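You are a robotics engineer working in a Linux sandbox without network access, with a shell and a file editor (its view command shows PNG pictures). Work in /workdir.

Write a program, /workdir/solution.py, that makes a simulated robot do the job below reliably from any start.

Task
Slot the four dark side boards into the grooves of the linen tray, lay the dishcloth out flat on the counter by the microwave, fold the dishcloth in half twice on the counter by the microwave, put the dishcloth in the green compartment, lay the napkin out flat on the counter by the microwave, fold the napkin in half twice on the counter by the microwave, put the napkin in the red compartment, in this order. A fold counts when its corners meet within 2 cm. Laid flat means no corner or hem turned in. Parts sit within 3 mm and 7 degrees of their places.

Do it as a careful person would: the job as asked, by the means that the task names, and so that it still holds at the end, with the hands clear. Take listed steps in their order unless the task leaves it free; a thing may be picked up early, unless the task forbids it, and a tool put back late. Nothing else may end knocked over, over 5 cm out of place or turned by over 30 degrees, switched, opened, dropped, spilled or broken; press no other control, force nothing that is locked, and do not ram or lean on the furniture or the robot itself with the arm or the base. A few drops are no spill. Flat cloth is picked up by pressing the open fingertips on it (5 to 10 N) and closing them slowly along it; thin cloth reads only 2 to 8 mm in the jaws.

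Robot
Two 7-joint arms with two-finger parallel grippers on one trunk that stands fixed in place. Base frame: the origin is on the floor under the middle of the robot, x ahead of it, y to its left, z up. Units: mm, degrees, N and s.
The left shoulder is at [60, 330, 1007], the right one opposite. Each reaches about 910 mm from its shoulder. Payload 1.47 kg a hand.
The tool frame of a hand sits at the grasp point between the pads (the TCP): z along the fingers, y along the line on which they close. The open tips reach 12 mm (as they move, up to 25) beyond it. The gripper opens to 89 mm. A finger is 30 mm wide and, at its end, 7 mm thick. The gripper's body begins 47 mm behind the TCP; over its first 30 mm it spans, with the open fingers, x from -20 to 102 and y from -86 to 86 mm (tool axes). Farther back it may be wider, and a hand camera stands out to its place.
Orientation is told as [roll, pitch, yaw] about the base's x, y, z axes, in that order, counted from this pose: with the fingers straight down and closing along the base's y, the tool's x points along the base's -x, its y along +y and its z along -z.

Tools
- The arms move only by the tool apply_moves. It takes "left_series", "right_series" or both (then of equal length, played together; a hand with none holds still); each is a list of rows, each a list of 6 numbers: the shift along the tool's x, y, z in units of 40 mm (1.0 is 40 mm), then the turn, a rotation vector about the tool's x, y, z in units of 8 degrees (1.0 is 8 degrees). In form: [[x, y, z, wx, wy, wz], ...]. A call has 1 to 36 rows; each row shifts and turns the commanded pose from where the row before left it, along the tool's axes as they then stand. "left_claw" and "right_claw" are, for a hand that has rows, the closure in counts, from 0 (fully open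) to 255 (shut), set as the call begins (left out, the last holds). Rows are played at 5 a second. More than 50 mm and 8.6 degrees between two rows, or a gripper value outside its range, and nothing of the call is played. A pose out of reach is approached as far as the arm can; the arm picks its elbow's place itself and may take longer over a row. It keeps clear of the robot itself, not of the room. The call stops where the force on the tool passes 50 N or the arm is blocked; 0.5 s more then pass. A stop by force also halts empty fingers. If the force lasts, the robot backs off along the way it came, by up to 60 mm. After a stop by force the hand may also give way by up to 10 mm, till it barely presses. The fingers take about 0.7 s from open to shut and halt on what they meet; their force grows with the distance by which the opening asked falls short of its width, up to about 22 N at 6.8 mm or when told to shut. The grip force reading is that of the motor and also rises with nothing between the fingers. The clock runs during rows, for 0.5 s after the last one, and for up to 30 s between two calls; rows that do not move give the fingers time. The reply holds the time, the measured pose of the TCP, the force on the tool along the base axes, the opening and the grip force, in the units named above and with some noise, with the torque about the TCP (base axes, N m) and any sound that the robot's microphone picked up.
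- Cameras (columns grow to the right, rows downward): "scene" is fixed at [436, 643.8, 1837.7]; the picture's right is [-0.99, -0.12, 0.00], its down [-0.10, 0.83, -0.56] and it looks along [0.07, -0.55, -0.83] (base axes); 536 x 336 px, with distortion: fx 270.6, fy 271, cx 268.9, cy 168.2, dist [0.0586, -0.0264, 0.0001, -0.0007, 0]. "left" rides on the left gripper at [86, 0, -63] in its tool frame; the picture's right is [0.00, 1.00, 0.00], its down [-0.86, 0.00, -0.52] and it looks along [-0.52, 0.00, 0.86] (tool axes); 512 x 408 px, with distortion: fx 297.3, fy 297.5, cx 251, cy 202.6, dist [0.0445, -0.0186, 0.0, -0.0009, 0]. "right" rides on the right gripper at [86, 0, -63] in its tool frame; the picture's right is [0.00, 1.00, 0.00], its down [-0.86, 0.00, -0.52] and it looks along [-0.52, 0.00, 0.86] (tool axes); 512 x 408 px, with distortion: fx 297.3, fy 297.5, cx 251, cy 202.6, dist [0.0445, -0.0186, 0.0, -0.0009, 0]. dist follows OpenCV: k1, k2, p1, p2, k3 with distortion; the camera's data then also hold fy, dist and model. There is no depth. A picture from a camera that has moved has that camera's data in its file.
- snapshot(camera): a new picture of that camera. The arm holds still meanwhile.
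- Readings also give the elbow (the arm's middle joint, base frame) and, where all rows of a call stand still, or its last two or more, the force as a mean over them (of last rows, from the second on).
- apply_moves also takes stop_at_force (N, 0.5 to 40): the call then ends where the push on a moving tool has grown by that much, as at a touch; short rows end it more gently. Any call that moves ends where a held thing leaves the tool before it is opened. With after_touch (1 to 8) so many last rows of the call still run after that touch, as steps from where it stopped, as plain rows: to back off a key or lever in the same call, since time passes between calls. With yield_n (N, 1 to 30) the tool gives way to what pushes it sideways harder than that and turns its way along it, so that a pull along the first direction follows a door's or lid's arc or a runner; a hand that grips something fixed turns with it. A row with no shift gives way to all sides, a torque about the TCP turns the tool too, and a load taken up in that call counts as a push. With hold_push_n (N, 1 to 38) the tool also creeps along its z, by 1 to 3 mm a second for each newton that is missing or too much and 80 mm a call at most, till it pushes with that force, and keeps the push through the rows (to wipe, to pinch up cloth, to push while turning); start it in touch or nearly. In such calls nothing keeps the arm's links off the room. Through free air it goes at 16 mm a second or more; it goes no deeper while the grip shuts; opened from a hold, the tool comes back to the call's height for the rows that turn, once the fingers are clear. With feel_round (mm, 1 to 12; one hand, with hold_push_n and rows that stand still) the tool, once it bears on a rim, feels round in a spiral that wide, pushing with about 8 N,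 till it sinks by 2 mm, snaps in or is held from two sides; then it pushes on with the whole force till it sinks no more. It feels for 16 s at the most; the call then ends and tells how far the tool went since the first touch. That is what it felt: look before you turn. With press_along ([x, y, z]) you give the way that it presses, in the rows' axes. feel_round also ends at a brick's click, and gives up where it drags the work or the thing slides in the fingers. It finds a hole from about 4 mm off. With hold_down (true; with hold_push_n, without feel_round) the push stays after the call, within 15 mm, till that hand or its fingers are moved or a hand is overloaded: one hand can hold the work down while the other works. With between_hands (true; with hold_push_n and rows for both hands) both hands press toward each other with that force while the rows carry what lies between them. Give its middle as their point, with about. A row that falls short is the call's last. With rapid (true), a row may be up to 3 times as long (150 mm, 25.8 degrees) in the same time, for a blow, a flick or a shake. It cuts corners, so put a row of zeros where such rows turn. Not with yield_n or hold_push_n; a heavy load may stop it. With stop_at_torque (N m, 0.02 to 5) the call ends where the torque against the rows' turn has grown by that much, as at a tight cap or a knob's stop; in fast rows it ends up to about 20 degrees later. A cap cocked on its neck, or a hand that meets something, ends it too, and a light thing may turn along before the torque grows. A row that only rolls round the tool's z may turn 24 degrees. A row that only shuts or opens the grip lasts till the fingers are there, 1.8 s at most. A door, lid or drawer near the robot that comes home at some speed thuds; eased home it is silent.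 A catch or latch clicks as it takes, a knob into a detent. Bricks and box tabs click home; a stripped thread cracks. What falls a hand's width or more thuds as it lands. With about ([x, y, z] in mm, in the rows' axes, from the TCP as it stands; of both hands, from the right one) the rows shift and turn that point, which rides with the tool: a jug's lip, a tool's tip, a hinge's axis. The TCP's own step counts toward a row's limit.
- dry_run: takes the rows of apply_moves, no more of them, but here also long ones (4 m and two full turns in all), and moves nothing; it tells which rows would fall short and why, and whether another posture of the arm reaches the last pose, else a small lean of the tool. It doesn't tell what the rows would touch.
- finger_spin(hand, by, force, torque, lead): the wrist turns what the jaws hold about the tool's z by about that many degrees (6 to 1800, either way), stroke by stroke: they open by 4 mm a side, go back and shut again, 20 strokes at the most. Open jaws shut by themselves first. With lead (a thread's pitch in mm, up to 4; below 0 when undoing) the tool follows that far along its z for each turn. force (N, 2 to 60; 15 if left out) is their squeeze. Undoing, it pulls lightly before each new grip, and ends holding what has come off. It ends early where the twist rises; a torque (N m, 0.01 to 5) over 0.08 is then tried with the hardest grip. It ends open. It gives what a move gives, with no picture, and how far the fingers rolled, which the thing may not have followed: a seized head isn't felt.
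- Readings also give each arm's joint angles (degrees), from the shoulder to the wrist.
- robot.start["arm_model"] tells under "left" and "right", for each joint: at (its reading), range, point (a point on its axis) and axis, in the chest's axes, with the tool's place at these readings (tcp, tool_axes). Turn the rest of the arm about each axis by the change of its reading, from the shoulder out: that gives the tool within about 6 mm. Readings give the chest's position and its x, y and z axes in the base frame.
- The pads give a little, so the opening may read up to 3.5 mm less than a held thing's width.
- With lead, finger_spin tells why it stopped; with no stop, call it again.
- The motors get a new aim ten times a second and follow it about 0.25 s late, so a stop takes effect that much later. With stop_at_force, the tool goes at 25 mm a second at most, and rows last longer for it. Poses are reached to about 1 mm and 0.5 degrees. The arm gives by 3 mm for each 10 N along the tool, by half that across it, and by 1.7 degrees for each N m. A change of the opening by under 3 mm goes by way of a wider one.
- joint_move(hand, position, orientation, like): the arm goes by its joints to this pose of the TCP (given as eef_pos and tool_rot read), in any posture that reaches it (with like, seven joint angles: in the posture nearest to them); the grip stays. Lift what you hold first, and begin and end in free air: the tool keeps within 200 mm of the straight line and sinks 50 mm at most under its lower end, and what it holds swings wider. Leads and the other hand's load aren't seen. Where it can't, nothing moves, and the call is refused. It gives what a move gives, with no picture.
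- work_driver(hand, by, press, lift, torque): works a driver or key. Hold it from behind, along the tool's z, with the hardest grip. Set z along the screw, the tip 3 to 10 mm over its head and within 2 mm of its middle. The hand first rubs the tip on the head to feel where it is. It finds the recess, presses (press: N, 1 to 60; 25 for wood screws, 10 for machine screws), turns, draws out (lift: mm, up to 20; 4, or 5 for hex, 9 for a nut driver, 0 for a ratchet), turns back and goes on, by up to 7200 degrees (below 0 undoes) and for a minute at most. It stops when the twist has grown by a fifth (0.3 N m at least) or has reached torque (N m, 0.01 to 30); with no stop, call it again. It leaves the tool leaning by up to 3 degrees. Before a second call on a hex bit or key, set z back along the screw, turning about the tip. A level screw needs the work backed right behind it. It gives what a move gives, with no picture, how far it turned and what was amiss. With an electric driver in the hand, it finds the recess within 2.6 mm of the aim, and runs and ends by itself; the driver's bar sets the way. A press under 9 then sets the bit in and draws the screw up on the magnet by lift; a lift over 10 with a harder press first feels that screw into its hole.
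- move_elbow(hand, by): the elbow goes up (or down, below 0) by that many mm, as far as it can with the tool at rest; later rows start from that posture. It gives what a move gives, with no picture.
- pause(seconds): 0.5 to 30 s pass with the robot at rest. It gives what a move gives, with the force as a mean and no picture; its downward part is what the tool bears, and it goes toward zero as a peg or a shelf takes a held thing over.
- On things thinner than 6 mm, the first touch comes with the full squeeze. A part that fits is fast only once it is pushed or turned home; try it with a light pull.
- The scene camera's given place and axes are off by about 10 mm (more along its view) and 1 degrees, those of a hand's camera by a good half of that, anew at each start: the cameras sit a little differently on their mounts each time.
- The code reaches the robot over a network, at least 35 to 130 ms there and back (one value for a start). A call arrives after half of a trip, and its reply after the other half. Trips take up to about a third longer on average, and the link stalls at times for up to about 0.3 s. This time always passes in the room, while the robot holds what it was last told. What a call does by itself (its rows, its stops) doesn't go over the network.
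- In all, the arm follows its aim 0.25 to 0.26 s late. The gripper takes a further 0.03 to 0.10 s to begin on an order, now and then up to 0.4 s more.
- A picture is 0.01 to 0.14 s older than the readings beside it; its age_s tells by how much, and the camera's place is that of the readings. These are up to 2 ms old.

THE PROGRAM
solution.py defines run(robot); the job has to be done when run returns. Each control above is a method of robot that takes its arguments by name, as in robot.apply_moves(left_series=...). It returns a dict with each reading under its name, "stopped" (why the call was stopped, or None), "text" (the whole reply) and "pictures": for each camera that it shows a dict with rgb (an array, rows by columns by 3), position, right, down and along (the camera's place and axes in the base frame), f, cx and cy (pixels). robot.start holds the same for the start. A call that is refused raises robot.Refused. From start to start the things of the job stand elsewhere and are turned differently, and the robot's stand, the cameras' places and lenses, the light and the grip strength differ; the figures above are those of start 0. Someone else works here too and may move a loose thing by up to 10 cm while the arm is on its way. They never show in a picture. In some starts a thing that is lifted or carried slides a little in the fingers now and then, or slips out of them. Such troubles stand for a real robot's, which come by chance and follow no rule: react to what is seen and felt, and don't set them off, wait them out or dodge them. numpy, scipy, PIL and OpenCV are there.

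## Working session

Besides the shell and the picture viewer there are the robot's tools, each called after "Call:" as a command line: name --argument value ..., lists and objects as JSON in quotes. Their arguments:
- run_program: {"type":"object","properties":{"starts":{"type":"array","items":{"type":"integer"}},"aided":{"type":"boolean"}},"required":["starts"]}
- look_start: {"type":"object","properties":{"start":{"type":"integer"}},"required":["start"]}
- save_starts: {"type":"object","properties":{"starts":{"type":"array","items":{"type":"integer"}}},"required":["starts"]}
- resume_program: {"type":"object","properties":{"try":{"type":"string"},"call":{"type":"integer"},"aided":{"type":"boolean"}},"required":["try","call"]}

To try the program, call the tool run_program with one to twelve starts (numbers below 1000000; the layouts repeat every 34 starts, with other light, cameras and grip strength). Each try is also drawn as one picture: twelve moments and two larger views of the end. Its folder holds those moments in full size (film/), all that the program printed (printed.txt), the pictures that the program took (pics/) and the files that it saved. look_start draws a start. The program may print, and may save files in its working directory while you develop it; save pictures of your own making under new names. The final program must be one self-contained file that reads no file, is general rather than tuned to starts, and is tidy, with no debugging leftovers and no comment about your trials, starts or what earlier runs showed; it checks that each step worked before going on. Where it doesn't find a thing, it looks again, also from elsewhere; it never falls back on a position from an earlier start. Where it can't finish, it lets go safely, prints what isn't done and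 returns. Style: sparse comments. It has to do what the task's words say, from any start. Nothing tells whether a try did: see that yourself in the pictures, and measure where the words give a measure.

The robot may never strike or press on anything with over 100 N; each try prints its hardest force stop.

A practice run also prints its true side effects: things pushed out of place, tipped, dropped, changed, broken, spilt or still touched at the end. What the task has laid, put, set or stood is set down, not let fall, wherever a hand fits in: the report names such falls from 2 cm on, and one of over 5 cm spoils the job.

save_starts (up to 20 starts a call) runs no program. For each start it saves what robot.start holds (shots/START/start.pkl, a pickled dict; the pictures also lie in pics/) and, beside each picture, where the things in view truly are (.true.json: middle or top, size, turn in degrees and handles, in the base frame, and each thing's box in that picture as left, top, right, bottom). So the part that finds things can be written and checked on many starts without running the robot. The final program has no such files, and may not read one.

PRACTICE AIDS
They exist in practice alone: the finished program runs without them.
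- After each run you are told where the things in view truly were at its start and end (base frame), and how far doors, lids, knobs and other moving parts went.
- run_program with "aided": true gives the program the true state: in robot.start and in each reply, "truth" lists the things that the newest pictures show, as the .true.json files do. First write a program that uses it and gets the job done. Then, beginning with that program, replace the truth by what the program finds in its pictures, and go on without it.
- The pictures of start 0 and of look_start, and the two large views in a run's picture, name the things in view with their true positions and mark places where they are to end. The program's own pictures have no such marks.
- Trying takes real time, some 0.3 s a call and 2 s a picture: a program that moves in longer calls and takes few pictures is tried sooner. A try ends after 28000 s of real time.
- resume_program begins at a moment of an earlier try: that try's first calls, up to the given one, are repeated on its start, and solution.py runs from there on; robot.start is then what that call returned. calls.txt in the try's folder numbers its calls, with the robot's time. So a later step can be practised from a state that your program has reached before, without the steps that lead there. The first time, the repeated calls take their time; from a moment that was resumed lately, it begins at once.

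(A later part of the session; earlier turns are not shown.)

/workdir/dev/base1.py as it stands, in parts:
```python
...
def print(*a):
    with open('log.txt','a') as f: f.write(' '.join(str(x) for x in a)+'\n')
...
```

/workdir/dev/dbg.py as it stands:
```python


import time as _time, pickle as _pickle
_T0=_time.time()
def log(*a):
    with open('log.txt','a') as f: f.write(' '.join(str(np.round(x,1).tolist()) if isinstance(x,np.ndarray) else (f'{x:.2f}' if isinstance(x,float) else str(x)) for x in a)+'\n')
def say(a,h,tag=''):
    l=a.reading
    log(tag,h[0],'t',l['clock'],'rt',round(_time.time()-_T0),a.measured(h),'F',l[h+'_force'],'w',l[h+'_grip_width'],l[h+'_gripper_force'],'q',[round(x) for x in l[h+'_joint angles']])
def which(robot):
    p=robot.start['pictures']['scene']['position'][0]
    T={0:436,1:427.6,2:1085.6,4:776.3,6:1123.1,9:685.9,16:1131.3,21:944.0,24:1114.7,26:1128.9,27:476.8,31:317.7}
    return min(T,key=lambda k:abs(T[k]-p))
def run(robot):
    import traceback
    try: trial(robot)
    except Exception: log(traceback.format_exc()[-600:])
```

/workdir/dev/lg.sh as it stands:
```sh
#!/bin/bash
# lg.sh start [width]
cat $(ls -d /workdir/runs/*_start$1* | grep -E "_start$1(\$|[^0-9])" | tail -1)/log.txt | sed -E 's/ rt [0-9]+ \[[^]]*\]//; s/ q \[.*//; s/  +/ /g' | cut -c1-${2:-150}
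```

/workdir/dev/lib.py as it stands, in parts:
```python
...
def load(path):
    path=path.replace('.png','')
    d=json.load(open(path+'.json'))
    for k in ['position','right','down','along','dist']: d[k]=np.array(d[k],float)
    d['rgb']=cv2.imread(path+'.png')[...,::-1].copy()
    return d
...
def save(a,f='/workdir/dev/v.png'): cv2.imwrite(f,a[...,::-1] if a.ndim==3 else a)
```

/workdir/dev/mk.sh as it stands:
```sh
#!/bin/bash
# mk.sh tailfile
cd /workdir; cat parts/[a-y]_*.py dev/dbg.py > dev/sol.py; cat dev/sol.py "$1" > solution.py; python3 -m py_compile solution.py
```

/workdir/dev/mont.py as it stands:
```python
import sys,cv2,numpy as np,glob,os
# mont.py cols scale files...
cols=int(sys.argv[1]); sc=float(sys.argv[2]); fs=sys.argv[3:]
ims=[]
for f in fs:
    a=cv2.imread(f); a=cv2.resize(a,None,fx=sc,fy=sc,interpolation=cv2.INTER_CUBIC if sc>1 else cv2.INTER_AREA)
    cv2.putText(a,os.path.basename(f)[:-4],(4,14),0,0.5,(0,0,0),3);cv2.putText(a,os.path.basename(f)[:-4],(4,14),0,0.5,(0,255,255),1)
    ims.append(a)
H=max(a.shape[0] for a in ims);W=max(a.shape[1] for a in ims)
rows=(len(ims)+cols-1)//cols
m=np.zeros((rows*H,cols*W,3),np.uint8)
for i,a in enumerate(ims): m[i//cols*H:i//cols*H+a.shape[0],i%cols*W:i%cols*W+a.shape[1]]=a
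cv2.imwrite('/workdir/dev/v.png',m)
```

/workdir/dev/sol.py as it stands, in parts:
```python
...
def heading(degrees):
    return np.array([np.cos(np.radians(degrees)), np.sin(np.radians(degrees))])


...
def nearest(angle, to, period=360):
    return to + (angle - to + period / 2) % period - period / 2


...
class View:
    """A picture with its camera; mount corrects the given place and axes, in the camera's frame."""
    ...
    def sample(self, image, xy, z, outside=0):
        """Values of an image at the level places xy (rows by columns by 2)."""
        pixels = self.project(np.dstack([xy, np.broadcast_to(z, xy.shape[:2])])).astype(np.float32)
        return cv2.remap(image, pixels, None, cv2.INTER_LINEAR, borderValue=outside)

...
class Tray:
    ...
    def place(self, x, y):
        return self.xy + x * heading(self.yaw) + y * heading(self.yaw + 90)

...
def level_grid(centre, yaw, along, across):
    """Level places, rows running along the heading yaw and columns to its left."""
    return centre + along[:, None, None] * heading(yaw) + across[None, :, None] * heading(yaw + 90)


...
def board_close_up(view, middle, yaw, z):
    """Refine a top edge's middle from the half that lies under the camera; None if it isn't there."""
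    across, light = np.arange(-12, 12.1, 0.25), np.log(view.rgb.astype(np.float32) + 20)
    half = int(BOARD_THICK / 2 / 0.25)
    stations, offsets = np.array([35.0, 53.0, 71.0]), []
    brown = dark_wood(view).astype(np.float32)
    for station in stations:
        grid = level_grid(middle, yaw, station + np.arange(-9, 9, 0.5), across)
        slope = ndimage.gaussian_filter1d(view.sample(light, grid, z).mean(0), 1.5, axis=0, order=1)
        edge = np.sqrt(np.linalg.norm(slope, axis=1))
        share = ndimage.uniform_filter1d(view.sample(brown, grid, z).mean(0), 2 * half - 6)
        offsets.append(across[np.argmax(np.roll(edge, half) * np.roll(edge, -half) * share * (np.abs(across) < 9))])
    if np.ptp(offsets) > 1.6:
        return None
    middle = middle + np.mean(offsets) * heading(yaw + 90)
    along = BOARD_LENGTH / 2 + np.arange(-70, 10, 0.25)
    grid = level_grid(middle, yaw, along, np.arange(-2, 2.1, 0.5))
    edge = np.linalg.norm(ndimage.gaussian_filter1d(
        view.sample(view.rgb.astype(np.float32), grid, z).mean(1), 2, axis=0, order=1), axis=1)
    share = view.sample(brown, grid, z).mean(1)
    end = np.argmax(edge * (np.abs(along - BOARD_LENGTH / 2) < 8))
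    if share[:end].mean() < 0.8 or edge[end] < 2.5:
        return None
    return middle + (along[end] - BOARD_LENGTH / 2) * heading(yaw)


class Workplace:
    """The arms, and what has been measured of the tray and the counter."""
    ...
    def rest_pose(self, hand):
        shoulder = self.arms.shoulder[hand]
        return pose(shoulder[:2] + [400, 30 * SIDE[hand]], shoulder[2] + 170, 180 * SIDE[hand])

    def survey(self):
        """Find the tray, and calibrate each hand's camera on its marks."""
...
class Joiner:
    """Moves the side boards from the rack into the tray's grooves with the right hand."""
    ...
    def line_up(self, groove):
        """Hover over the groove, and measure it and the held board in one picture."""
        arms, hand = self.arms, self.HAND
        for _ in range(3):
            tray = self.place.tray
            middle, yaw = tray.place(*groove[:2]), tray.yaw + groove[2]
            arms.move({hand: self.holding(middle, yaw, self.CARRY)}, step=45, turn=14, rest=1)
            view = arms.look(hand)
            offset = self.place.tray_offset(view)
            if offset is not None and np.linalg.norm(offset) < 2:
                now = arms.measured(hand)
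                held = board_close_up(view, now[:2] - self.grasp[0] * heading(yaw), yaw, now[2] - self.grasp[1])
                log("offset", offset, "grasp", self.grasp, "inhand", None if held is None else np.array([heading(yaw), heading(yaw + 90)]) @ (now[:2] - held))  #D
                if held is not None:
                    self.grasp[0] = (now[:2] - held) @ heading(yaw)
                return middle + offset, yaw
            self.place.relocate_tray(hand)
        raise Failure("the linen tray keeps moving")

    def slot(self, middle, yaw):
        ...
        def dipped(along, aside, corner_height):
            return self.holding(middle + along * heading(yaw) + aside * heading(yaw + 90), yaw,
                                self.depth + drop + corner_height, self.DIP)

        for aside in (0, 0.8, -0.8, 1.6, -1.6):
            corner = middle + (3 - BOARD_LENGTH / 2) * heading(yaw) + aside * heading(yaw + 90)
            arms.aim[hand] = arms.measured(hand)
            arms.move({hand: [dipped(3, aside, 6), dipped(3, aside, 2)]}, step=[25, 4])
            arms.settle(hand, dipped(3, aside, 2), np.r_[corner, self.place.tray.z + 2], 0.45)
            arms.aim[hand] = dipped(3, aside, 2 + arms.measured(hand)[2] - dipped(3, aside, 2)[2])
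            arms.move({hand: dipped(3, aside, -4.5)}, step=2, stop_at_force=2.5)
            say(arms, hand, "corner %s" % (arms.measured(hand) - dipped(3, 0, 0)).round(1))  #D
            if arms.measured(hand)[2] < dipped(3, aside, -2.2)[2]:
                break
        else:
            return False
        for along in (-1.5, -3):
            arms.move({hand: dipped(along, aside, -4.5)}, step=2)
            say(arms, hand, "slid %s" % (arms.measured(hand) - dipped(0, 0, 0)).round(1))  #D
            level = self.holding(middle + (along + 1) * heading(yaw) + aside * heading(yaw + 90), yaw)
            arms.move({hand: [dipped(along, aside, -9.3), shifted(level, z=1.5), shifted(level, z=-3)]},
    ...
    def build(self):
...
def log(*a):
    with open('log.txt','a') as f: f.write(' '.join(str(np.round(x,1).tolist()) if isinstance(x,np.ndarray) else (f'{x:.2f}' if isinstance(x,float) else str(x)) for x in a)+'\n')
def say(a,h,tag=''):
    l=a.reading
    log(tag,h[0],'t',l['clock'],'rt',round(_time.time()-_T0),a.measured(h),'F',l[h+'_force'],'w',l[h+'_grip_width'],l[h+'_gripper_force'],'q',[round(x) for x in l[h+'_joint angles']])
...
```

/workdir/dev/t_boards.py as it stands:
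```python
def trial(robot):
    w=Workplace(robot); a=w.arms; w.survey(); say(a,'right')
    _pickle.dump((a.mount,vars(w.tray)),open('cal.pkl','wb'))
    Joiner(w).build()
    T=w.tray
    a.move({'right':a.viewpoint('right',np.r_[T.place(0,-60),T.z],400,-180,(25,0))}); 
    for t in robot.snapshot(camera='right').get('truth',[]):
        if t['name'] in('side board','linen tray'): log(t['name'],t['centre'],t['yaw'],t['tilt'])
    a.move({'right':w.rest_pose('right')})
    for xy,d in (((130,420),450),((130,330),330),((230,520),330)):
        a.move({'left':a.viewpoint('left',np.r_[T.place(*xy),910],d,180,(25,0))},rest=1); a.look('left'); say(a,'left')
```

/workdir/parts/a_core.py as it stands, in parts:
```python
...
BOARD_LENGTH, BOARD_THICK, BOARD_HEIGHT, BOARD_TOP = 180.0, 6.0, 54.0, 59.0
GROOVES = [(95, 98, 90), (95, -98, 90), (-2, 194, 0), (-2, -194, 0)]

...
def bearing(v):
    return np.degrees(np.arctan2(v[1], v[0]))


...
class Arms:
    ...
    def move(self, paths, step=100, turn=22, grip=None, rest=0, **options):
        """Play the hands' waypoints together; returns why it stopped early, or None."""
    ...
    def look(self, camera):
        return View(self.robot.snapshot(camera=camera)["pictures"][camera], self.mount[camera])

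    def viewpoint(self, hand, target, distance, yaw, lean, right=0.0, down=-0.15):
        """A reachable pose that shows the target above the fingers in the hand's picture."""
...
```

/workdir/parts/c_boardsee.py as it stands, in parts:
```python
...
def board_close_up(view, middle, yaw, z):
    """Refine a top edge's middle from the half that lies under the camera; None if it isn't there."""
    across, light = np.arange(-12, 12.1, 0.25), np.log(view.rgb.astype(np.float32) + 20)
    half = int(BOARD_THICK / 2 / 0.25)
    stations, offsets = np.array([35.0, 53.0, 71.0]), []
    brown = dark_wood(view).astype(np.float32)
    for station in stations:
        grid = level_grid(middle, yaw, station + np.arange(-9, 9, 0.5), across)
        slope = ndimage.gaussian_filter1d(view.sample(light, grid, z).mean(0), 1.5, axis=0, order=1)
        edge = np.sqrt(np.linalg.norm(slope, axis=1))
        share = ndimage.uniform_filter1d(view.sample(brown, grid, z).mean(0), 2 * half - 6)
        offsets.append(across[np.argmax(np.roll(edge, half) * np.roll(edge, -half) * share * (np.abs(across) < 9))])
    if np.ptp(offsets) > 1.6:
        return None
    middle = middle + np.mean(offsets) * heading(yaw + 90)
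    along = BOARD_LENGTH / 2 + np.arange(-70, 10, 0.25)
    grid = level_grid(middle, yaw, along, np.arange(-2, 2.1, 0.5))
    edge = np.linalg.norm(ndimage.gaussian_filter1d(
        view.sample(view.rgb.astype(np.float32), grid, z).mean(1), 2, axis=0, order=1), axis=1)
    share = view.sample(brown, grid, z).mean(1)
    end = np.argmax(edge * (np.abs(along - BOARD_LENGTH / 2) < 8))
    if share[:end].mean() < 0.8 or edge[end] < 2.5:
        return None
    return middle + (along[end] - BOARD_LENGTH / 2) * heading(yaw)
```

View /workdir/dev/v.png

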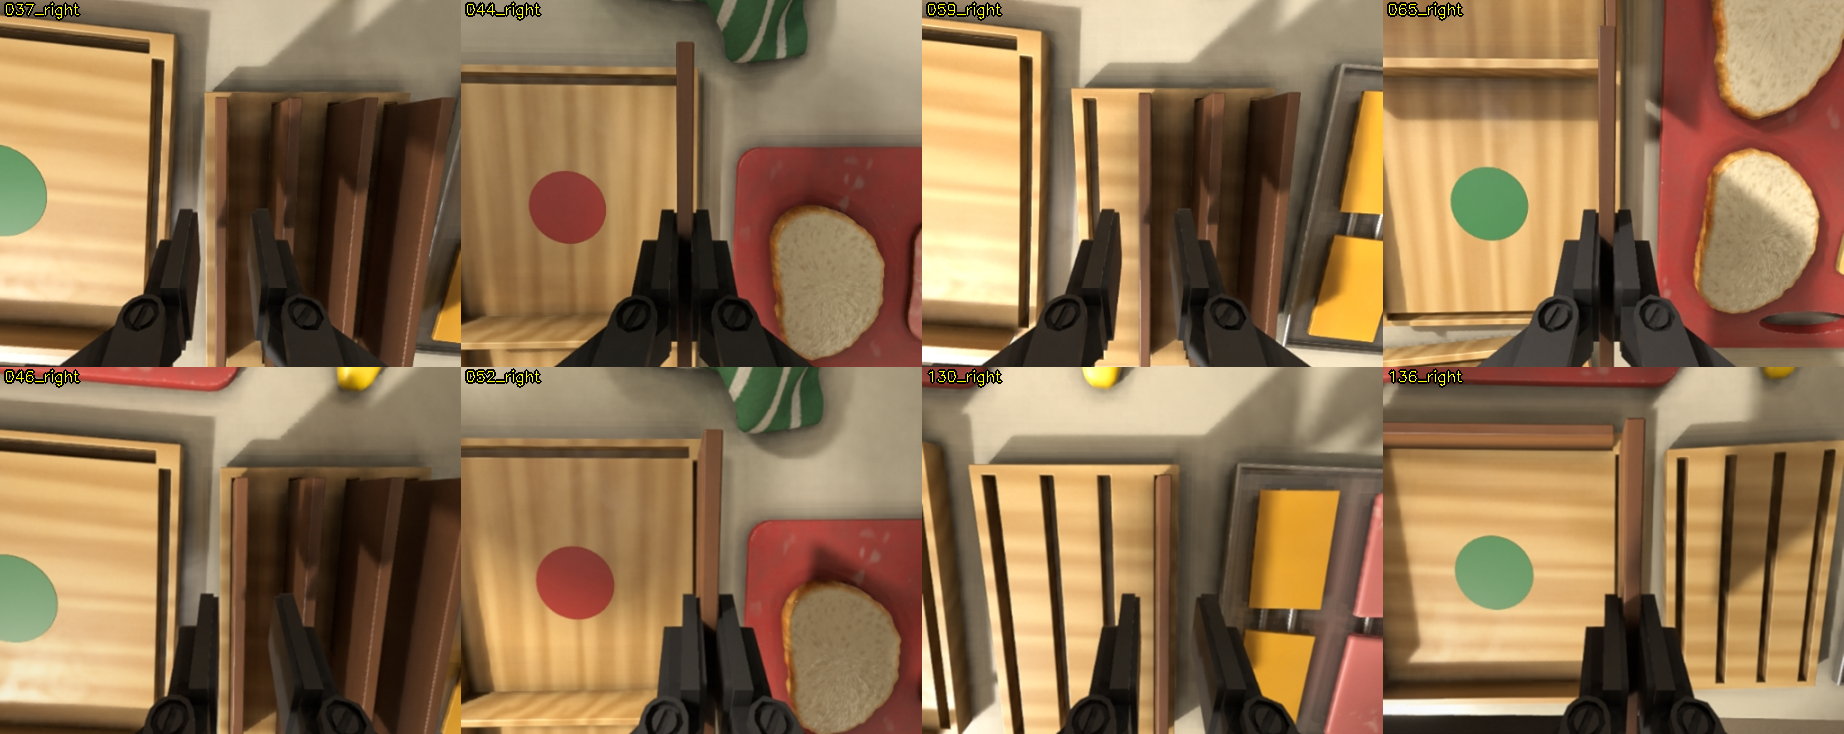

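```bash
cd /workdir && cat > /tmp/v1.py <<'E'
import sys,pickle,json; sys.path.insert(0,'dev')
from sol import *; import lib
rows=[]
for run,s,names in (('010_start3',3,['037','059']),('010_start13',13,['037','046','074','100','130'])):
    m,T=pickle.load(open(f'runs/{run}/cal.pkl','rb'))
    tr=json.load(open(f'shots/{s}/pics/000_scene.true.json'))
    tr=tr if isinstance(tr,list) else tr['things']
    B=[t for t in tr if t['name']=='side board']
    for n in names:
        v=View(lib.load(f'runs/{run}/pics/{n}_right.png'),m['right'])
        b=min(B,key=lambda t:abs((np.array(t['centre'][:2])-v.origin[:2])@heading(nearest(t['yaw'],0,90)+90)))
        yaw=nearest(b['yaw'],0,90)
        print(s,n,b['centre'],b['size'],yaw,b.get('tilt'),v.origin.round(1))
        g=level_grid(np.array(b['centre'][:2]),yaw,np.arange(110,60,-0.125),np.arange(12,-12,-0.125))
        o=v.sample(v.rgb,g,969.); o[160,::4]=(0,255,255); o[::4,72]=(0,255,255); o[::4,120]=(0,255,255)
        rows.append(o)
lib.save(np.hstack(rows))
E
python3 /tmp/v1.py
```

```text
3 037 [530.0, -336.0, 942.0] [180.0, 6.0, 54.0] 5.0 0 [ 606.1 -332.8 1095.8]
3 059 [533.0, -370.0, 942.0] [180.0, 6.0, 54.0] 5.0 0 [ 606.7 -366.  1096.8]
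13 037 [499.0, -389.0, 942.0] [180.0, 6.0, 54.0] 4.0 0 [ 580.5 -375.1 1090.5]
13 046 [499.0, -389.0, 942.0] [180.0, 6.0, 54.0] 4.0 0 [ 581.6 -377.2 1091.6]
13 074 [501.0, -423.0, 942.0] [180.0, 6.0, 54.0] 4.0 0 [ 579.7 -411.8 1091.7]
13 100 [503.0, -457.0, 942.0] [180.0, 6.0, 54.0] 4.0 0 [ 587.  -447.9 1090. ]
13 130 [505.0, -490.0, 942.0] [180.0, 6.0, 54.0] 4.0 0 [ 587.5 -478.5 1091.9]
```

View /workdir/dev/v.png

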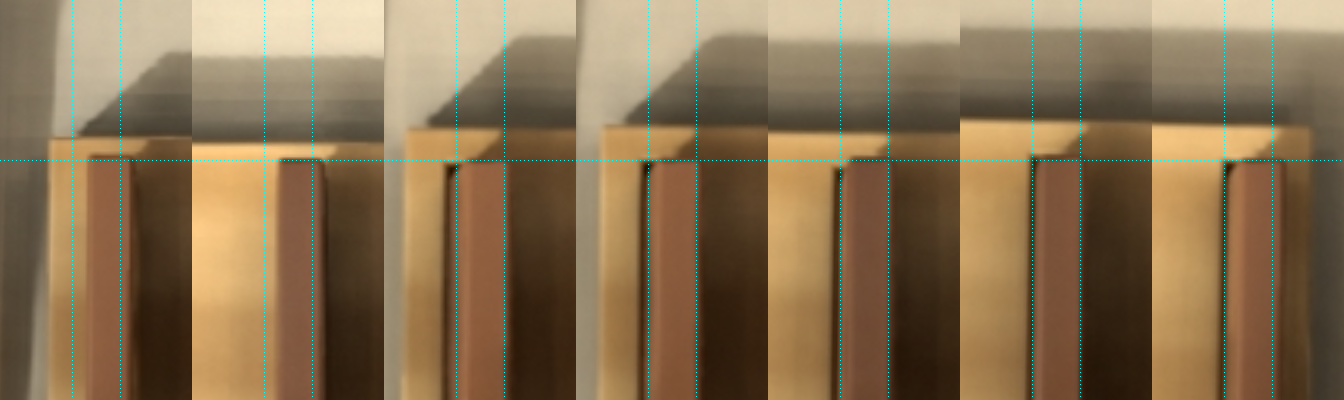

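```bash
cd /workdir && python3 - <<'E'
import re
s=open('parts/c_boardsee.py').read()
a=s.index("    along = BOARD_LENGTH / 2 + np.arange(-70, 10, 0.25)")
s=s[:a]+'''    along = np.arange(-30, 25, 0.25)
    strip = view.sample(light, level_grid(middle, yaw, BOARD_LENGTH / 2 + along, np.arange(-1.5, 1.6, 0.5)), z)
    strip = ndimage.gaussian_filter1d(strip.mean(1), 1.5, axis=0)
    tint = strip[:, [0, 2]] - strip[:, [1]]
    beyond = np.linalg.norm(tint - np.median(tint[:40], axis=0), axis=1) > 0.13
    change = np.argmax(ndimage.binary_opening(beyond, np.ones(4)))
    if change < 20:
        return None
    edge = np.linalg.norm(np.gradient(strip, axis=0), axis=1)
    return middle + along[change - 8 + np.argmax(edge[change - 8:change + 3])] * heading(yaw)
'''
open('parts/c_boardsee.py','w').write(s)
s=open('parts/a_core.py').read()
s=s.replace("GROOVES = [(95, 98, 90), (95, -98, 90),","GROOVES = [(95, -98, 90), (95, 98, 90),")
open('parts/a_core.py','w').write(s)
s=open('parts/g_boards.py').read()
s=s.replace('''                    self.grasp[0] = (now[:2] - held) @ heading(yaw)
''','''                    self.grasp[0] = (now[:2] - held) @ heading(yaw)
                    offset += np.clip((now[:2] - held) @ heading(yaw + 90), -1, 1) * heading(yaw + 90)
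''').replace("dipped(3, aside, -2.2)[2]","dipped(3, aside, -1.4)[2]")
open('parts/g_boards.py','w').write(s)
E
dev/mk.sh dev/t_boards.py
cat > /tmp/v1.py <<'E'
import sys,pickle,json; sys.path.insert(0,'dev')
from sol import *; import lib
for run,s,names,held in (('010_start3',3,['037','059'],['044','065']),('010_start13',13,['037','046','074','100','130'],['052','080','106','136'])):
    m,T=pickle.load(open(f'runs/{run}/cal.pkl','rb'))
    tr=json.load(open(f'shots/{s}/pics/000_scene.true.json'))
    tr=tr if isinstance(tr,list) else tr['things']
    B=[t for t in tr if t['name']=='side board']
    for n in names:
        v=View(lib.load(f'runs/{run}/pics/{n}_right.png'),m['right'])
        b=min(B,key=lambda t:abs((np.array(t['centre'][:2])-v.origin[:2])@heading(nearest(t['yaw'],0,90)+90)))
        yaw=nearest(b['yaw'],0,90); c=np.array(b['centre'][:2])
        r=board_close_up(v,c,yaw,969.)
        print(s,n,None if r is None else (r-c).round(1))
    for n in held:
        p=lib.load(f'runs/{run}/pics/{n}_right.png'); v=View(p,m['right'])
        F=np.array([p['right'],p['down'],p['along']]).T@np.linalg.inv(np.array([[0,1,0],[-.856,0,-.517],[-.517,0,.856]]).T)
        tcp=p['position']-F@[86,0,-63]; yaw=bearing(F[:,0])
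        r=board_close_up(v,tcp[:2]-6*heading(yaw),yaw,tcp[2]-4)
        print(' held',s,n,None if r is None else (np.array([heading(yaw),heading(yaw+90)])@(tcp[:2]-r)).round(1))
E
python3 /tmp/v1.py
```

```text
3 037 [ 0.9 -1.6]
3 059 [ 0.4 -1.5]
 held 3 044 [ 8.8 -0. ]
 held 3 065 [-2.8 -0. ]
13 037 None
13 046 [0.5 0.2]
13 074 [0.5 0.2]
13 100 [0.7 0.1]
13 130 [ 0.5 -0.2]
 held 13 052 [11.5 -0.5]
 held 13 080 [8.8 0.3]
 held 13 106 [11.   0.5]
 held 13 136 None
```

```bash
cd /workdir && python3 - <<'E'
s=open('parts/c_boardsee.py').read()
s=s.replace('''    if np.ptp(offsets) > 1.6:
        return None
    middle = middle + np.mean(offsets) * heading(yaw + 90)
''','''    middle = middle + np.median(offsets) * heading(yaw + 90)
    spine = view.sample(brown, level_grid(middle, yaw, np.arange(30.0, 65.0), np.zeros(1)), z)
    if np.diff(np.sort(offsets)).min() > 1 or spine.mean() < 0.8:
        return None
''')
open('parts/c_boardsee.py','w').write(s)
E
cat > dev/t_boards.py <<'E'
def trial(robot):
    w=Workplace(robot); a=w.arms; w.survey(); say(a,'right')
    _pickle.dump((a.mount,vars(w.tray)),open('cal.pkl','wb'))
    Joiner(w).build()
    T=w.tray
    a.move({'right':a.viewpoint('right',np.r_[T.place(0,-60),T.z],400,-180,(25,0))}); 
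    for t in robot.snapshot(camera='right').get('truth',[]):
        if t['name'] in('side board','linen tray'): log(t['name'],t['centre'],t['yaw'],t['tilt'])
    a.move({'right':w.rest_pose('right')})
    for xy,d in (((130,420),450),((230,520),330)):
        a.move({'left':a.viewpoint('left',np.r_[T.place(*xy),910],d,180,(25,0))},rest=1); a.look('left')
E
dev/mk.sh dev/t_boards.py; python3 /tmp/v1.py | tr '\n' ';'
```

```text
3 037 [ 0.9 -1.4];3 059 [ 0.4 -1.5]; held 3 044 [ 8.8 -0. ]; held 3 065 [-2.8 -0. ];13 037 [-0.5 -0.3];13 046 [0.5 0.3];13 074 [0.5 0.3];13 100 [0.7 0.1];13 130 [ 0.5 -0.2]; held 13 052 [11.5 -0.8]; held 13 080 [8.8 0.5]; held 13 106 [11.   0.5]; held 13 136 [8.3 0. ];
```

Call:
run_program --starts '[3,13,5,14,20,22]' --aided true

```text
start 3: the program ran to its end; ended at 141 s after 117 calls; force stops 0; side effects: none; picture: runs/011_start3/film.png
truly, at the start (base frame, mm): side board middle [530.0, -336.0, 942.0], turned 5.0 degrees; side board middle [533.0, -370.0, 942.0], turned 5.0 degrees; side board middle [536.0, -404.0, 942.0], turned 5.0 degrees; side board middle [539.0, -438.0, 942.0], turned 5.0 degrees; dishcloth middle [681.0, 200.0, 929.0], its own corners [[641.0, 293.0, 929.0], [749.0, 229.0, 911.0], [743.0, 196.0, 920.0], [566.0, 221.0, 911.0]], 26% lying open; counter by the microwave top [680.0, 300.0, 910.0], turned -90.0 degrees; green compartment top [552.0, -192.0, 926.0], turned -90.0 degrees; napkin middle [825.0, 443.0, 933.0], its own corners [[836.0, 419.0, 911.0], [801.0, 338.0, 913.0], [846.0, 374.0, 911.0], [826.0, 527.0, 911.0]], 20% lying open; red compartment top [552.0, 2.0, 926.0], turned -90.0 degrees; linen tray middle [555.0, -95.0, 933.0], turned -90.0 degrees; slotted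 rack middle [535.0, -387.0, 918.0], turned -85.0 degrees
truly, at the end (base frame, mm): side board middle [649.0, -195.0, 942.0], turned 90.0 degrees; side board middle [552.0, -290.0, 942.0], turned 0.0 degrees; dishcloth middle [681.0, 200.0, 929.0], its own corners [[641.0, 293.0, 929.0], [749.0, 229.0, 911.0], [743.0, 196.0, 920.0], [566.0, 221.0, 911.0]], 26% lying open; counter by the microwave top [680.0, 300.0, 910.0], turned -90.0 degrees; green compartment top [552.0, -193.0, 926.0], turned -90.0 degrees; napkin middle [825.0, 443.0, 933.0], its own corners [[836.0, 419.0, 911.0], [801.0, 338.0, 913.0], [846.0, 374.0, 911.0], [826.0, 527.0, 911.0]], 20% lying open; slotted rack middle [535.0, -390.0, 918.0], turned -85.0 degrees; microwave door middle [968.0, 346.0, 1052.0], turned to 0.0 degrees (shut 0.0, open 100.0); cheddar strip middle [507.0, -522.0, 920.0], turned -2.0 degrees; cheddar strip middle [603.0, -522.0, 920.0], turned 2.0 degrees; ham strip middle [507.0, -594.0, 921.0], turned -2.0 degrees; ham strip middle [603.0, -594.0, 921.0], turned 2.0 degrees; microwave power dial middle [940.0, 116.0, 1105.0], turned to 180.0 degrees (shut 0.0, open 180.0); linen tray middle [555.0, -96.0, 933.0], turned -90.0 degrees; filling tray middle [555.0, -630.0, 914.0], turned -90.0 degrees; tomato slice middle [507.0, -666.0, 921.0], turned -2.0 degrees
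truly, parts that move: microwave power dial turns from 0 (shut) to 180 (open) degrees: 180 at the start, 180 to 180 on the way, 180 at the end; microwave timer dial turns from 0 (shut) to 300 (open) degrees: 0 at the start, 0 to 0 on the way, 0 at the end; microwave door turns from 0 (shut) to 100 (open) degrees: 0 at the start, 0 to 0 on the way, 0 at the end

start 13: the program ran to its end; ended at 141 s after 112 calls; force stops 0; side effects: none; picture: runs/011_start13/film.png
truly, at the start (base frame, mm): side board middle [499.0, -389.0, 942.0], turned 4.0 degrees; side board middle [501.0, -423.0, 942.0], turned 4.0 degrees; side board middle [503.0, -457.0, 942.0], turned 4.0 degrees; side board middle [505.0, -490.0, 942.0], turned 4.0 degrees; dishcloth middle [631.0, 150.0, 929.0], its own corners [[591.0, 243.0, 929.0], [699.0, 179.0, 911.0], [693.0, 146.0, 920.0], [516.0, 171.0, 911.0]], 26% lying open; counter by the microwave top [630.0, 250.0, 910.0], turned -90.0 degrees; green compartment top [502.0, -242.0, 926.0], turned -90.0 degrees; napkin middle [775.0, 393.0, 933.0], its own corners [[786.0, 369.0, 911.0], [751.0, 288.0, 913.0], [796.0, 324.0, 911.0], [776.0, 477.0, 911.0]], 20% lying open; red compartment top [502.0, -48.0, 926.0], turned -90.0 degrees; ham strip middle [457.0, -644.0, 921.0], turned -2.0 degrees; cheddar strip middle [457.0, -572.0, 920.0], turned -2.0 degrees; tomato slice middle [457.0, -716.0, 921.0], turned -2.0 degrees; filling tray middle [505.0, -680.0, 914.0], turned -90.0 degrees; mozzarella slice middle [457.0, -788.0, 921.0], turned -2.0 degrees; ham strip middle [553.0, -644.0, 921.0], turned 2.0 degrees; cheddar strip middle [553.0, -572.0, 920.0], turned 2.0 degrees
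truly, at the end (base frame, mm): side board middle [598.0, -245.0, 942.0], turned 90.0 degrees; side board middle [599.0, -49.0, 942.0], turned 90.0 degrees; side board middle [503.0, 46.0, 942.0], turned 0.0 degrees; side board middle [501.0, -342.0, 942.0], turned 0.0 degrees; dishcloth middle [631.0, 150.0, 929.0], its own corners [[591.0, 243.0, 929.0], [699.0, 179.0, 911.0], [693.0, 146.0, 920.0], [516.0, 171.0, 911.0]], 26% lying open; counter by the microwave top [630.0, 250.0, 910.0], turned -90.0 degrees; green compartment top [501.0, -244.0, 926.0], turned -90.0 degrees; napkin middle [775.0, 393.0, 933.0], its own corners [[786.0, 369.0, 911.0], [751.0, 288.0, 913.0], [796.0, 324.0, 911.0], [776.0, 477.0, 911.0]], 20% lying open; red compartment top [502.0, -50.0, 926.0], turned -90.0 degrees; slotted rack middle [502.0, -439.0, 918.0], turned -87.0 degrees; microwave door middle [918.0, 296.0, 1052.0], turned to 0.0 degrees (shut 0.0, open 100.0); cheddar strip middle [457.0, -572.0, 920.0], turned -2.0 degrees; linen tray middle [504.0, -147.0, 933.0], turned -90.0 degrees; cheddar strip middle [553.0, -572.0, 920.0], turned 2.0 degrees; bread slice middle [712.0, -269.0, 928.0]; microwave power dial middle [890.0, 66.0, 1105.0], turned to 180.0 degrees (shut 0.0, open 180.0)
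truly, parts that move: microwave power dial turns from 0 (shut) to 180 (open) degrees: 180 at the start, 180 to 180 on the way, 180 at the end; microwave timer dial turns from 0 (shut) to 300 (open) degrees: 0 at the start, 0 to 0 on the way, 0 at the end; microwave door turns from 0 (shut) to 100 (open) degrees: 0 at the start, 0 to 0 on the way, 0 at the end

start 5: the program ran to its end; ended at 60 s after 59 calls; force stops 0; side effects: ln board0 is still touched; picture: runs/011_start5/film.png
truly, at the start (base frame, mm): side board middle [451.0, -331.0, 942.0], turned 4.0 degrees; side board middle [454.0, -365.0, 942.0], turned 4.0 degrees; side board middle [456.0, -399.0, 942.0], turned 4.0 degrees; side board middle [458.0, -432.0, 942.0], turned 4.0 degrees; dishcloth middle [581.0, 200.0, 929.0], its own corners [[541.0, 293.0, 929.0], [648.0, 229.0, 911.0], [643.0, 196.0, 920.0], [466.0, 221.0, 911.0]], 26% lying open; counter by the microwave top [580.0, 300.0, 910.0], turned -90.0 degrees; green compartment top [452.0, -192.0, 926.0], turned -90.0 degrees; napkin middle [725.0, 443.0, 933.0], its own corners [[736.0, 419.0, 911.0], [701.0, 338.0, 913.0], [746.0, 374.0, 911.0], [726.0, 527.0, 911.0]], 20% lying open; red compartment top [452.0, 2.0, 926.0], turned -90.0 degrees; linen tray middle [455.0, -95.0, 933.0], turned -90.0 degrees; slotted rack middle [455.0, -382.0, 918.0], turned -86.0 degrees; bread slice middle [662.0, -219.0, 928.0]; bread slice middle [660.0, -63.0, 928.0]
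truly, at the end (base frame, mm): side board middle [550.0, -200.0, 953.0], turned 90.0 degrees; side board middle [454.0, -365.0, 942.0], turned 4.0 degrees; side board middle [456.0, -399.0, 942.0], turned 4.0 degrees; side board middle [458.0, -432.0, 942.0], turned 4.0 degrees; dishcloth middle [581.0, 200.0, 929.0], its own corners [[541.0, 293.0, 929.0], [648.0, 229.0, 911.0], [643.0, 196.0, 920.0], [466.0, 221.0, 911.0]], 26% lying open; counter by the microwave top [580.0, 300.0, 910.0], turned -90.0 degrees; green compartment top [452.0, -194.0, 926.0], turned -90.0 degrees; napkin middle [725.0, 443.0, 933.0], its own corners [[736.0, 419.0, 911.0], [701.0, 338.0, 913.0], [746.0, 374.0, 911.0], [726.0, 527.0, 911.0]], 20% lying open; red compartment top [453.0, 0.0, 926.0], turned -90.0 degrees; bread slice middle [662.0, -219.0, 928.0]; linen tray middle [456.0, -97.0, 933.0], turned -90.0 degrees; bread slice middle [660.0, -63.0, 928.0]; plastic board middle [720.0, -140.0, 915.0], turned -90.0 degrees; slotted rack middle [455.0, -382.0, 918.0], turned -86.0 degrees; cheese slice middle [775.0, -215.0, 923.0]; ham slice middle [771.0, -61.0, 923.0]
truly, parts that move: left cabinet drawer slides from 0 (shut) to 475 (open) mm: 0 at the start, 0 to 0 on the way, 0 at the end; microwave door turns from 0 (shut) to 100 (open) degrees: 0 at the start, 0 to 0 on the way, 0 at the end

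start 14: the program ran to its end; ended at 141 s after 115 calls; force stops 0; side effects: none; picture: runs/011_start14/film.png
truly, at the start (base frame, mm): side board middle [454.0, -439.0, 942.0], turned 5.0 degrees; side board middle [457.0, -473.0, 942.0], turned 5.0 degrees; side board middle [460.0, -507.0, 942.0], turned 5.0 degrees; side board middle [463.0, -540.0, 942.0], turned 5.0 degrees; dishcloth middle [581.0, 100.0, 929.0], its own corners [[541.0, 193.0, 929.0], [648.0, 129.0, 911.0], [643.0, 96.0, 920.0], [466.0, 121.0, 911.0]], 26% lying open; counter by the microwave top [580.0, 200.0, 910.0], turned -90.0 degrees; green compartment top [452.0, -292.0, 926.0], turned -90.0 degrees; napkin middle [725.0, 343.0, 933.0], its own corners [[736.0, 319.0, 911.0], [701.0, 238.0, 913.0], [746.0, 274.0, 911.0], [726.0, 427.0, 911.0]], 20% lying open; red compartment top [452.0, -98.0, 926.0], turned -90.0 degrees; linen tray middle [455.0, -195.0, 933.0], turned -90.0 degrees; slotted rack middle [458.0, -490.0, 918.0], turned -85.0 degrees; bread slice middle [660.0, -163.0, 928.0]; bread slice middle [662.0, -319.0, 928.0]
truly, at the end (base frame, mm): side board middle [549.0, -294.0, 942.0], turned 90.0 degrees; side board middle [550.0, -98.0, 942.0], turned 90.0 degrees; side board middle [453.0, -2.0, 942.0], turned 0.0 degrees; side board middle [452.0, -389.0, 942.0], turned 0.0 degrees; dishcloth middle [581.0, 100.0, 929.0], its own corners [[541.0, 193.0, 929.0], [648.0, 129.0, 911.0], [643.0, 96.0, 920.0], [466.0, 121.0, 911.0]], 26% lying open; counter by the microwave top [580.0, 200.0, 910.0], turned -90.0 degrees; green compartment top [451.0, -292.0, 926.0], turned -90.0 degrees; napkin middle [725.0, 343.0, 933.0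], its own corners [[736.0, 319.0, 911.0], [701.0, 238.0, 913.0], [746.0, 274.0, 911.0], [726.0, 427.0, 911.0]], 20% lying open; red compartment top [452.0, -99.0, 926.0], turned -90.0 degrees; microwave door middle [868.0, 246.0, 1052.0], turned to 0.0 degrees (shut 0.0, open 100.0); slotted rack middle [458.0, -490.0, 918.0], turned -85.0 degrees; linen tray middle [455.0, -196.0, 933.0], turned -90.0 degrees; bread slice middle [662.0, -319.0, 928.0]; cheddar strip middle [503.0, -622.0, 920.0], turned 2.0 degrees; cheddar strip middle [407.0, -622.0, 920.0], turned -2.0 degrees; bread slice middle [660.0, -163.0, 928.0]
truly, parts that move: microwave power dial turns from 0 (shut) to 180 (open) degrees: 180 at the start, 180 to 180 on the way, 180 at the end; microwave door turns from 0 (shut) to 100 (open) degrees: 0 at the start, 0 to 0 on the way, 0 at the end; middle cabinet drawer slides from 0 (shut) to 475 (open) mm: 0 at the start, 0 to 0 on the way, 0 at the end; microwave timer dial turns from 0 (shut) to 300 (open) degrees: 0 at the start, 0 to 0 on the way, 0 at the end; left cabinet drawer slides from 0 (shut) to 475 (open) mm: 0 at the start, 0 to 0 on the way, 0 at the end

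start 20: the program ran to its end; ended at 179 s after 148 calls; force stops 0; side effects: none; picture: runs/011_start20/film.png
truly, at the start (base frame, mm): side board middle [547.0, -336.0, 942.0], turned 4.0 degrees; side board middle [550.0, -370.0, 942.0], turned 4.0 degrees; side board middle [552.0, -404.0, 942.0], turned 4.0 degrees; side board middle [554.0, -438.0, 942.0], turned 4.0 degrees; dishcloth middle [681.0, 200.0, 929.0], its own corners [[641.0, 293.0, 929.0], [749.0, 229.0, 911.0], [743.0, 196.0, 920.0], [566.0, 221.0, 911.0]], 26% lying open; counter by the microwave top [680.0, 300.0, 910.0], turned -90.0 degrees; green compartment top [552.0, -192.0, 926.0], turned -90.0 degrees; napkin middle [825.0, 443.0, 933.0], its own corners [[836.0, 419.0, 911.0], [801.0, 338.0, 913.0], [846.0, 374.0, 911.0], [826.0, 527.0, 911.0]], 20% lying open; red compartment top [552.0, 2.0, 926.0], turned -90.0 degrees; linen tray middle [555.0, -95.0, 933.0], turned -90.0 degrees; slotted rack middle [551.0, -387.0, 918.0], turned -86.0 degrees
truly, at the end (base frame, mm): side board middle [650.0, -194.0, 942.0], turned 90.0 degrees; side board middle [650.0, 3.0, 942.0], turned 90.0 degrees; side board middle [553.0, 98.0, 942.0], turned 0.0 degrees; side board middle [556.0, -458.0, 927.0], turned 3.0 degrees; dishcloth middle [681.0, 200.0, 929.0], its own corners [[641.0, 293.0, 929.0], [749.0, 229.0, 911.0], [743.0, 196.0, 920.0], [566.0, 221.0, 911.0]], 26% lying open; green compartment top [553.0, -192.0, 926.0], turned -90.0 degrees; napkin middle [825.0, 443.0, 933.0], its own corners [[836.0, 419.0, 911.0], [801.0, 338.0, 913.0], [846.0, 374.0, 911.0], [826.0, 527.0, 911.0]], 20% lying open; red compartment top [552.0, 2.0, 926.0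], turned -90.0 degrees; bread slice middle [762.0, -219.0, 928.0]; linen tray middle [555.0, -95.0, 933.0], turned -90.0 degrees; bread slice middle [760.0, -63.0, 928.0]; plastic board middle [820.0, -140.0, 915.0], turned -90.0 degrees; slotted rack middle [551.0, -385.0, 918.0], turned -87.0 degrees; cheese slice middle [875.0, -215.0, 923.0]; ham slice middle [871.0, -61.0, 923.0]; high heat spatula middle [850.0, -405.0, 926.0], turned 177.0 degrees
truly, parts that move: microwave power dial turns from 0 (shut) to 180 (open) degrees: 180 at the start, 180 to 180 on the way, 180 at the end; middle cabinet drawer slides from 0 (shut) to 475 (open) mm: 0 at the start, 0 to 0 on the way, 0 at the end; microwave timer dial turns from 0 (shut) to 300 (open) degrees: 0 at the start, 0 to 0 on the way, 0 at the end; grill lid turns from 0 (shut) to 90 (open) degrees: -1.3 at the start, -1.3 to -1.3 on the way, -1.3 at the end

start 22: the program ran to its end; ended at 140 s after 111 calls; force stops 0; side effects: none; picture: runs/011_start22/film.png
truly, at the start (base frame, mm): side board middle [503.0, -395.0, 942.0], turned -1.0 degrees; side board middle [502.0, -429.0, 942.0], turned -1.0 degrees; side board middle [501.0, -463.0, 942.0], turned -1.0 degrees; side board middle [500.0, -497.0, 942.0], turned -1.0 degrees; dishcloth middle [631.0, 150.0, 929.0], its own corners [[591.0, 243.0, 929.0], [699.0, 179.0, 911.0], [693.0, 146.0, 920.0], [516.0, 171.0, 911.0]], 26% lying open; counter by the microwave top [630.0, 250.0, 910.0], turned -90.0 degrees; green compartment top [502.0, -242.0, 926.0], turned -90.0 degrees; napkin middle [775.0, 393.0, 933.0], its own corners [[786.0, 369.0, 911.0], [751.0, 288.0, 913.0], [796.0, 324.0, 911.0],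 [776.0, 477.0, 911.0]], 20% lying open; red compartment top [502.0, -48.0, 926.0], turned -90.0 degrees; linen tray middle [505.0, -145.0, 933.0], turned -90.0 degrees; slotted rack middle [501.0, -446.0, 918.0], turned -91.0 degrees; bread slice middle [712.0, -269.0, 928.0]; cheddar strip middle [457.0, -572.0, 920.0], turned -2.0 degrees; bread slice middle [710.0, -113.0, 928.0]; cheddar strip middle [553.0, -572.0, 920.0], turned 2.0 degrees; middle cabinet drawer middle [592.0, -365.0, 778.0], slid to 0.0 (shut 0.0, open 475.0)
truly, at the end (base frame, mm): side board middle [600.0, -243.0, 942.0], turned 90.0 degrees; side board middle [599.0, -47.0, 942.0], turned 90.0 degrees; side board middle [503.0, 48.0, 942.0], turned 0.0 degrees; side board middle [503.0, -340.0, 942.0], turned 0.0 degrees; dishcloth middle [631.0, 150.0, 929.0], its own corners [[591.0, 243.0, 929.0], [699.0, 179.0, 911.0], [693.0, 146.0, 920.0], [516.0, 171.0, 911.0]], 26% lying open; counter by the microwave top [630.0, 250.0, 910.0], turned -90.0 degrees; green compartment top [502.0, -243.0, 926.0], turned -90.0 degrees; napkin middle [775.0, 393.0, 933.0], its own corners [[786.0, 369.0, 911.0], [751.0, 288.0, 913.0], [796.0, 324.0, 911.0], [776.0, 477.0, 911.0]], 20% lying open; red compartment top [502.0, -49.0, 926.0], turned -90.0 degrees; slotted rack middle [501.0, -449.0, 918.0], turned -91.0 degrees; microwave door middle [918.0, 296.0, 1052.0], turned to 0.0 degrees (shut 0.0, open 100.0); cheddar strip middle [457.0, -572.0, 920.0], turned -2.0 degrees; linen tray middle [505.0, -146.0, 933.0], turned -90.0 degrees; cheddar strip middle [553.0, -572.0, 920.0], turned 2.0 degrees; bread slice middle [712.0, -269.0, 928.0]; ham strip middle [457.0, -644.0, 921.0], turned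 -2.0 degrees
truly, parts that move: middle cabinet drawer slides from 0 (shut) to 475 (open) mm: 0 at the start, 0 to 0 on the way, 0 at the end; microwave power dial turns from 0 (shut) to 180 (open) degrees: 180 at the start, 180 to 180 on the way, 180 at the end; microwave timer dial turns from 0 (shut) to 300 (open) degrees: 0 at the start, 0 to 0 on the way, 0 at the end; microwave door turns from 0 (shut) to 100 (open) degrees: 0 at the start, 0 to 0 on the way, 0 at the end
```

```bash
cd /workdir && dev/lg.sh 5 110 | sed -n 8,16p; echo; dev/lg.sh 20 110 | tail -24 | head -18; ls runs/011_start20/pics | grep png | tail -14 | tr '\n' ' '; for s in 3 13 14 22; do dev/lg.sh $s 200 | grep -E "corner|offset" | sed -E 's/offset.*inhand/ih/; s/corner \[ *([^ ]+) ([^ ]+) ([^ ]+).*/c(\1,\2,\3)/' | tr '\n' ' '; echo; done
```

```text
closeup [0.2, 0.5]
offset [0.3, -0.2] grasp [5.1, 4.6] inhand [-1.2, 1.3]
corner [-1.6 1.9 -0.8 0.3 -0. -0.4] r t 44.90 F [0.7, -0.3, 0.8] w 6.10 27.20
corner [-0.2 0.7 -0.6 -0.3 -0.1 -0.1] r t 48.80 F [-0.5, -0.5, 0.6] w 6.10 26.80
corner [ 0.4 -0.6 -0.6 0.3 0.1 0. ] r t 51.90 F [0.5, -0.5, -0.1] w 6.10 27.30
corner [-0.8 0.2 -0.1 -0.3 0. 0.3] r t 57.00 F [-0.2, 0.5, 0.6] w 6.10 27.00
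corner [ 0.8 -0.2 -1.1 0.2 0.1 -0.1] r t 60.20 F [-1.0, -0.4, -1.0] w 6.10 27.00
Traceback (most recent call last):
 File "solution.py", line 606, in run

 board 0.49 [650.6, -285.6] -90.00
closeup None
 board 0.63 [650.6, -190.6] -90.00
 board 0.93 [652.8, -193.1] -89.00
 board 0.66 [651.2, 14.9] -89.00
 board 0.49 [748.7, -310.4] 0.00
closeup None
 board 0.63 [649.1, -164.6] -89.00
 board 0.46 [649.6, -284.6] -90.00
closeup None
Traceback (most recent call last):
 File "solution.py", line 606, in run
 try: trial(robot)
 ~~~~~^^^^^^^
 File "solution.py", line 611, in trial
 Joiner(w).build()
 ~~~~~~~~~~~~~~~^^
 File "solution.py", line 585, in build
143_right.png 145_right.png 147_right.png 149_right.png 152_right.png 154_right.png 156_right.png 158_right.png 161_right.png 164_right.png 166_right.png 168_right.png 170_right.png 173_right.png ih [6.2, 0.8] c(1.3,0.1,-5.4) ih [8.0, 0.7] c(-0.1,-0.6,-4.4) ih [5.3, 1.3] c(0.8,0.3,-4.9) ih [6.0, 0.8] c(0.2,0.4,-3.4) 
ih [8.2, 1.8] c(-0.3,-0.3,-5.3) ih [7.4, 1.0] c(-0.1,-0.8,-3.9) ih [5.9, 0.2] c(0.7,-0.4,-4.6) ih [3.4, -1.0] c(0.5,0.6,-4.4) 
ih [5.3, -0.3] c(0.5,-0.4,-5.1) ih [5.6, -0.8] c(-0.4,0.1,-4.9) ih [7.1, -1.2] c(0.2,-0.2,-4.4) ih [5.0, -0.5] c(-0.2,0.4,-4.8) 
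ih [7.1, -1.0] c(-0.5,0.2,-5.1) ih [6.3, -1.0] c(-0.1,-0.2,-3.9) ih [6.9, -0.0] c(0.4,-0.3,-4.1) ih [7.6, 0.5] c(0.2,-0.4,-4.6) 
```

```bash
cd /workdir && dev/lg.sh 20 130 | sed -n 27,36p; sed -n '100,112p' runs/011_start20/calls.txt | cut -c1-170; ls runs/011_start20/pics | grep png | sed -n 18,32p | tr '\n' ' '; ls runs/011_start5/pics | grep png | tail -2
```

```text
pressed 27.8 r t 105.80 F [-0.1, -0.1, 0.2] w 0.10 22.90
tray [555.0, -95.1] 0.29
closeup [-0.5, -0.5]
 board 0.61 [650.6, -164.6] -90.00
 board 0.48 [650.6, -285.6] -90.00
closeup None
 board 0.64 [650.6, -164.6] -90.00
 board 0.49 [650.6, -285.6] -90.00
closeup None
 board 0.63 [650.6, -190.6] -90.00
100 120.2 s snapshot
101 123.0 s apply_moves
102 123.0 s snapshot
103 124.7 s apply_moves
104 124.7 s snapshot
105 130.0 s apply_moves
106 130.0 s snapshot
107 131.4 s apply_moves
108 133.4 s apply_moves
109 133.5 s snapshot
110 134.6 s apply_moves
111 134.6 s snapshot
112 137.7 s apply_moves
036_right.png 043_right.png 060_right.png 062_right.png 068_right.png 085_right.png 088_right.png 094_right.png 107_right.png 109_right.png 117_right.png 120_right.png 122_right.png 124_right.png 127_right.png 037_right.png
043_right.png
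```

```bash
cd /workdir && sed -n '90,99p' runs/011_start20/calls.txt | tr '\n' ';'; python3 dev/mont.py 4 0.9 runs/011_start20/pics/{109,117,120}_right.png runs/011_start5/pics/043_right.png; ls runs/011_start20/film
```

```text
90 110.5 s apply_moves;91 110.6 s snapshot;92 113.1 s apply_moves;93 114.1 s apply_moves;94 115.6 s apply_moves;95 116.8 s apply_moves;96 117.7 s apply_moves;97 119.0 s apply_moves;98 119.1 s snapshot;99 120.2 s apply_moves;00_0s.png
01_12s.png
02_32s.png
03_43s.png
04_61s.png
05_72s.png
06_90s.png
07_102s.png
08_120s.png
09_138s.png
10_166s.png
11_179s.png
```

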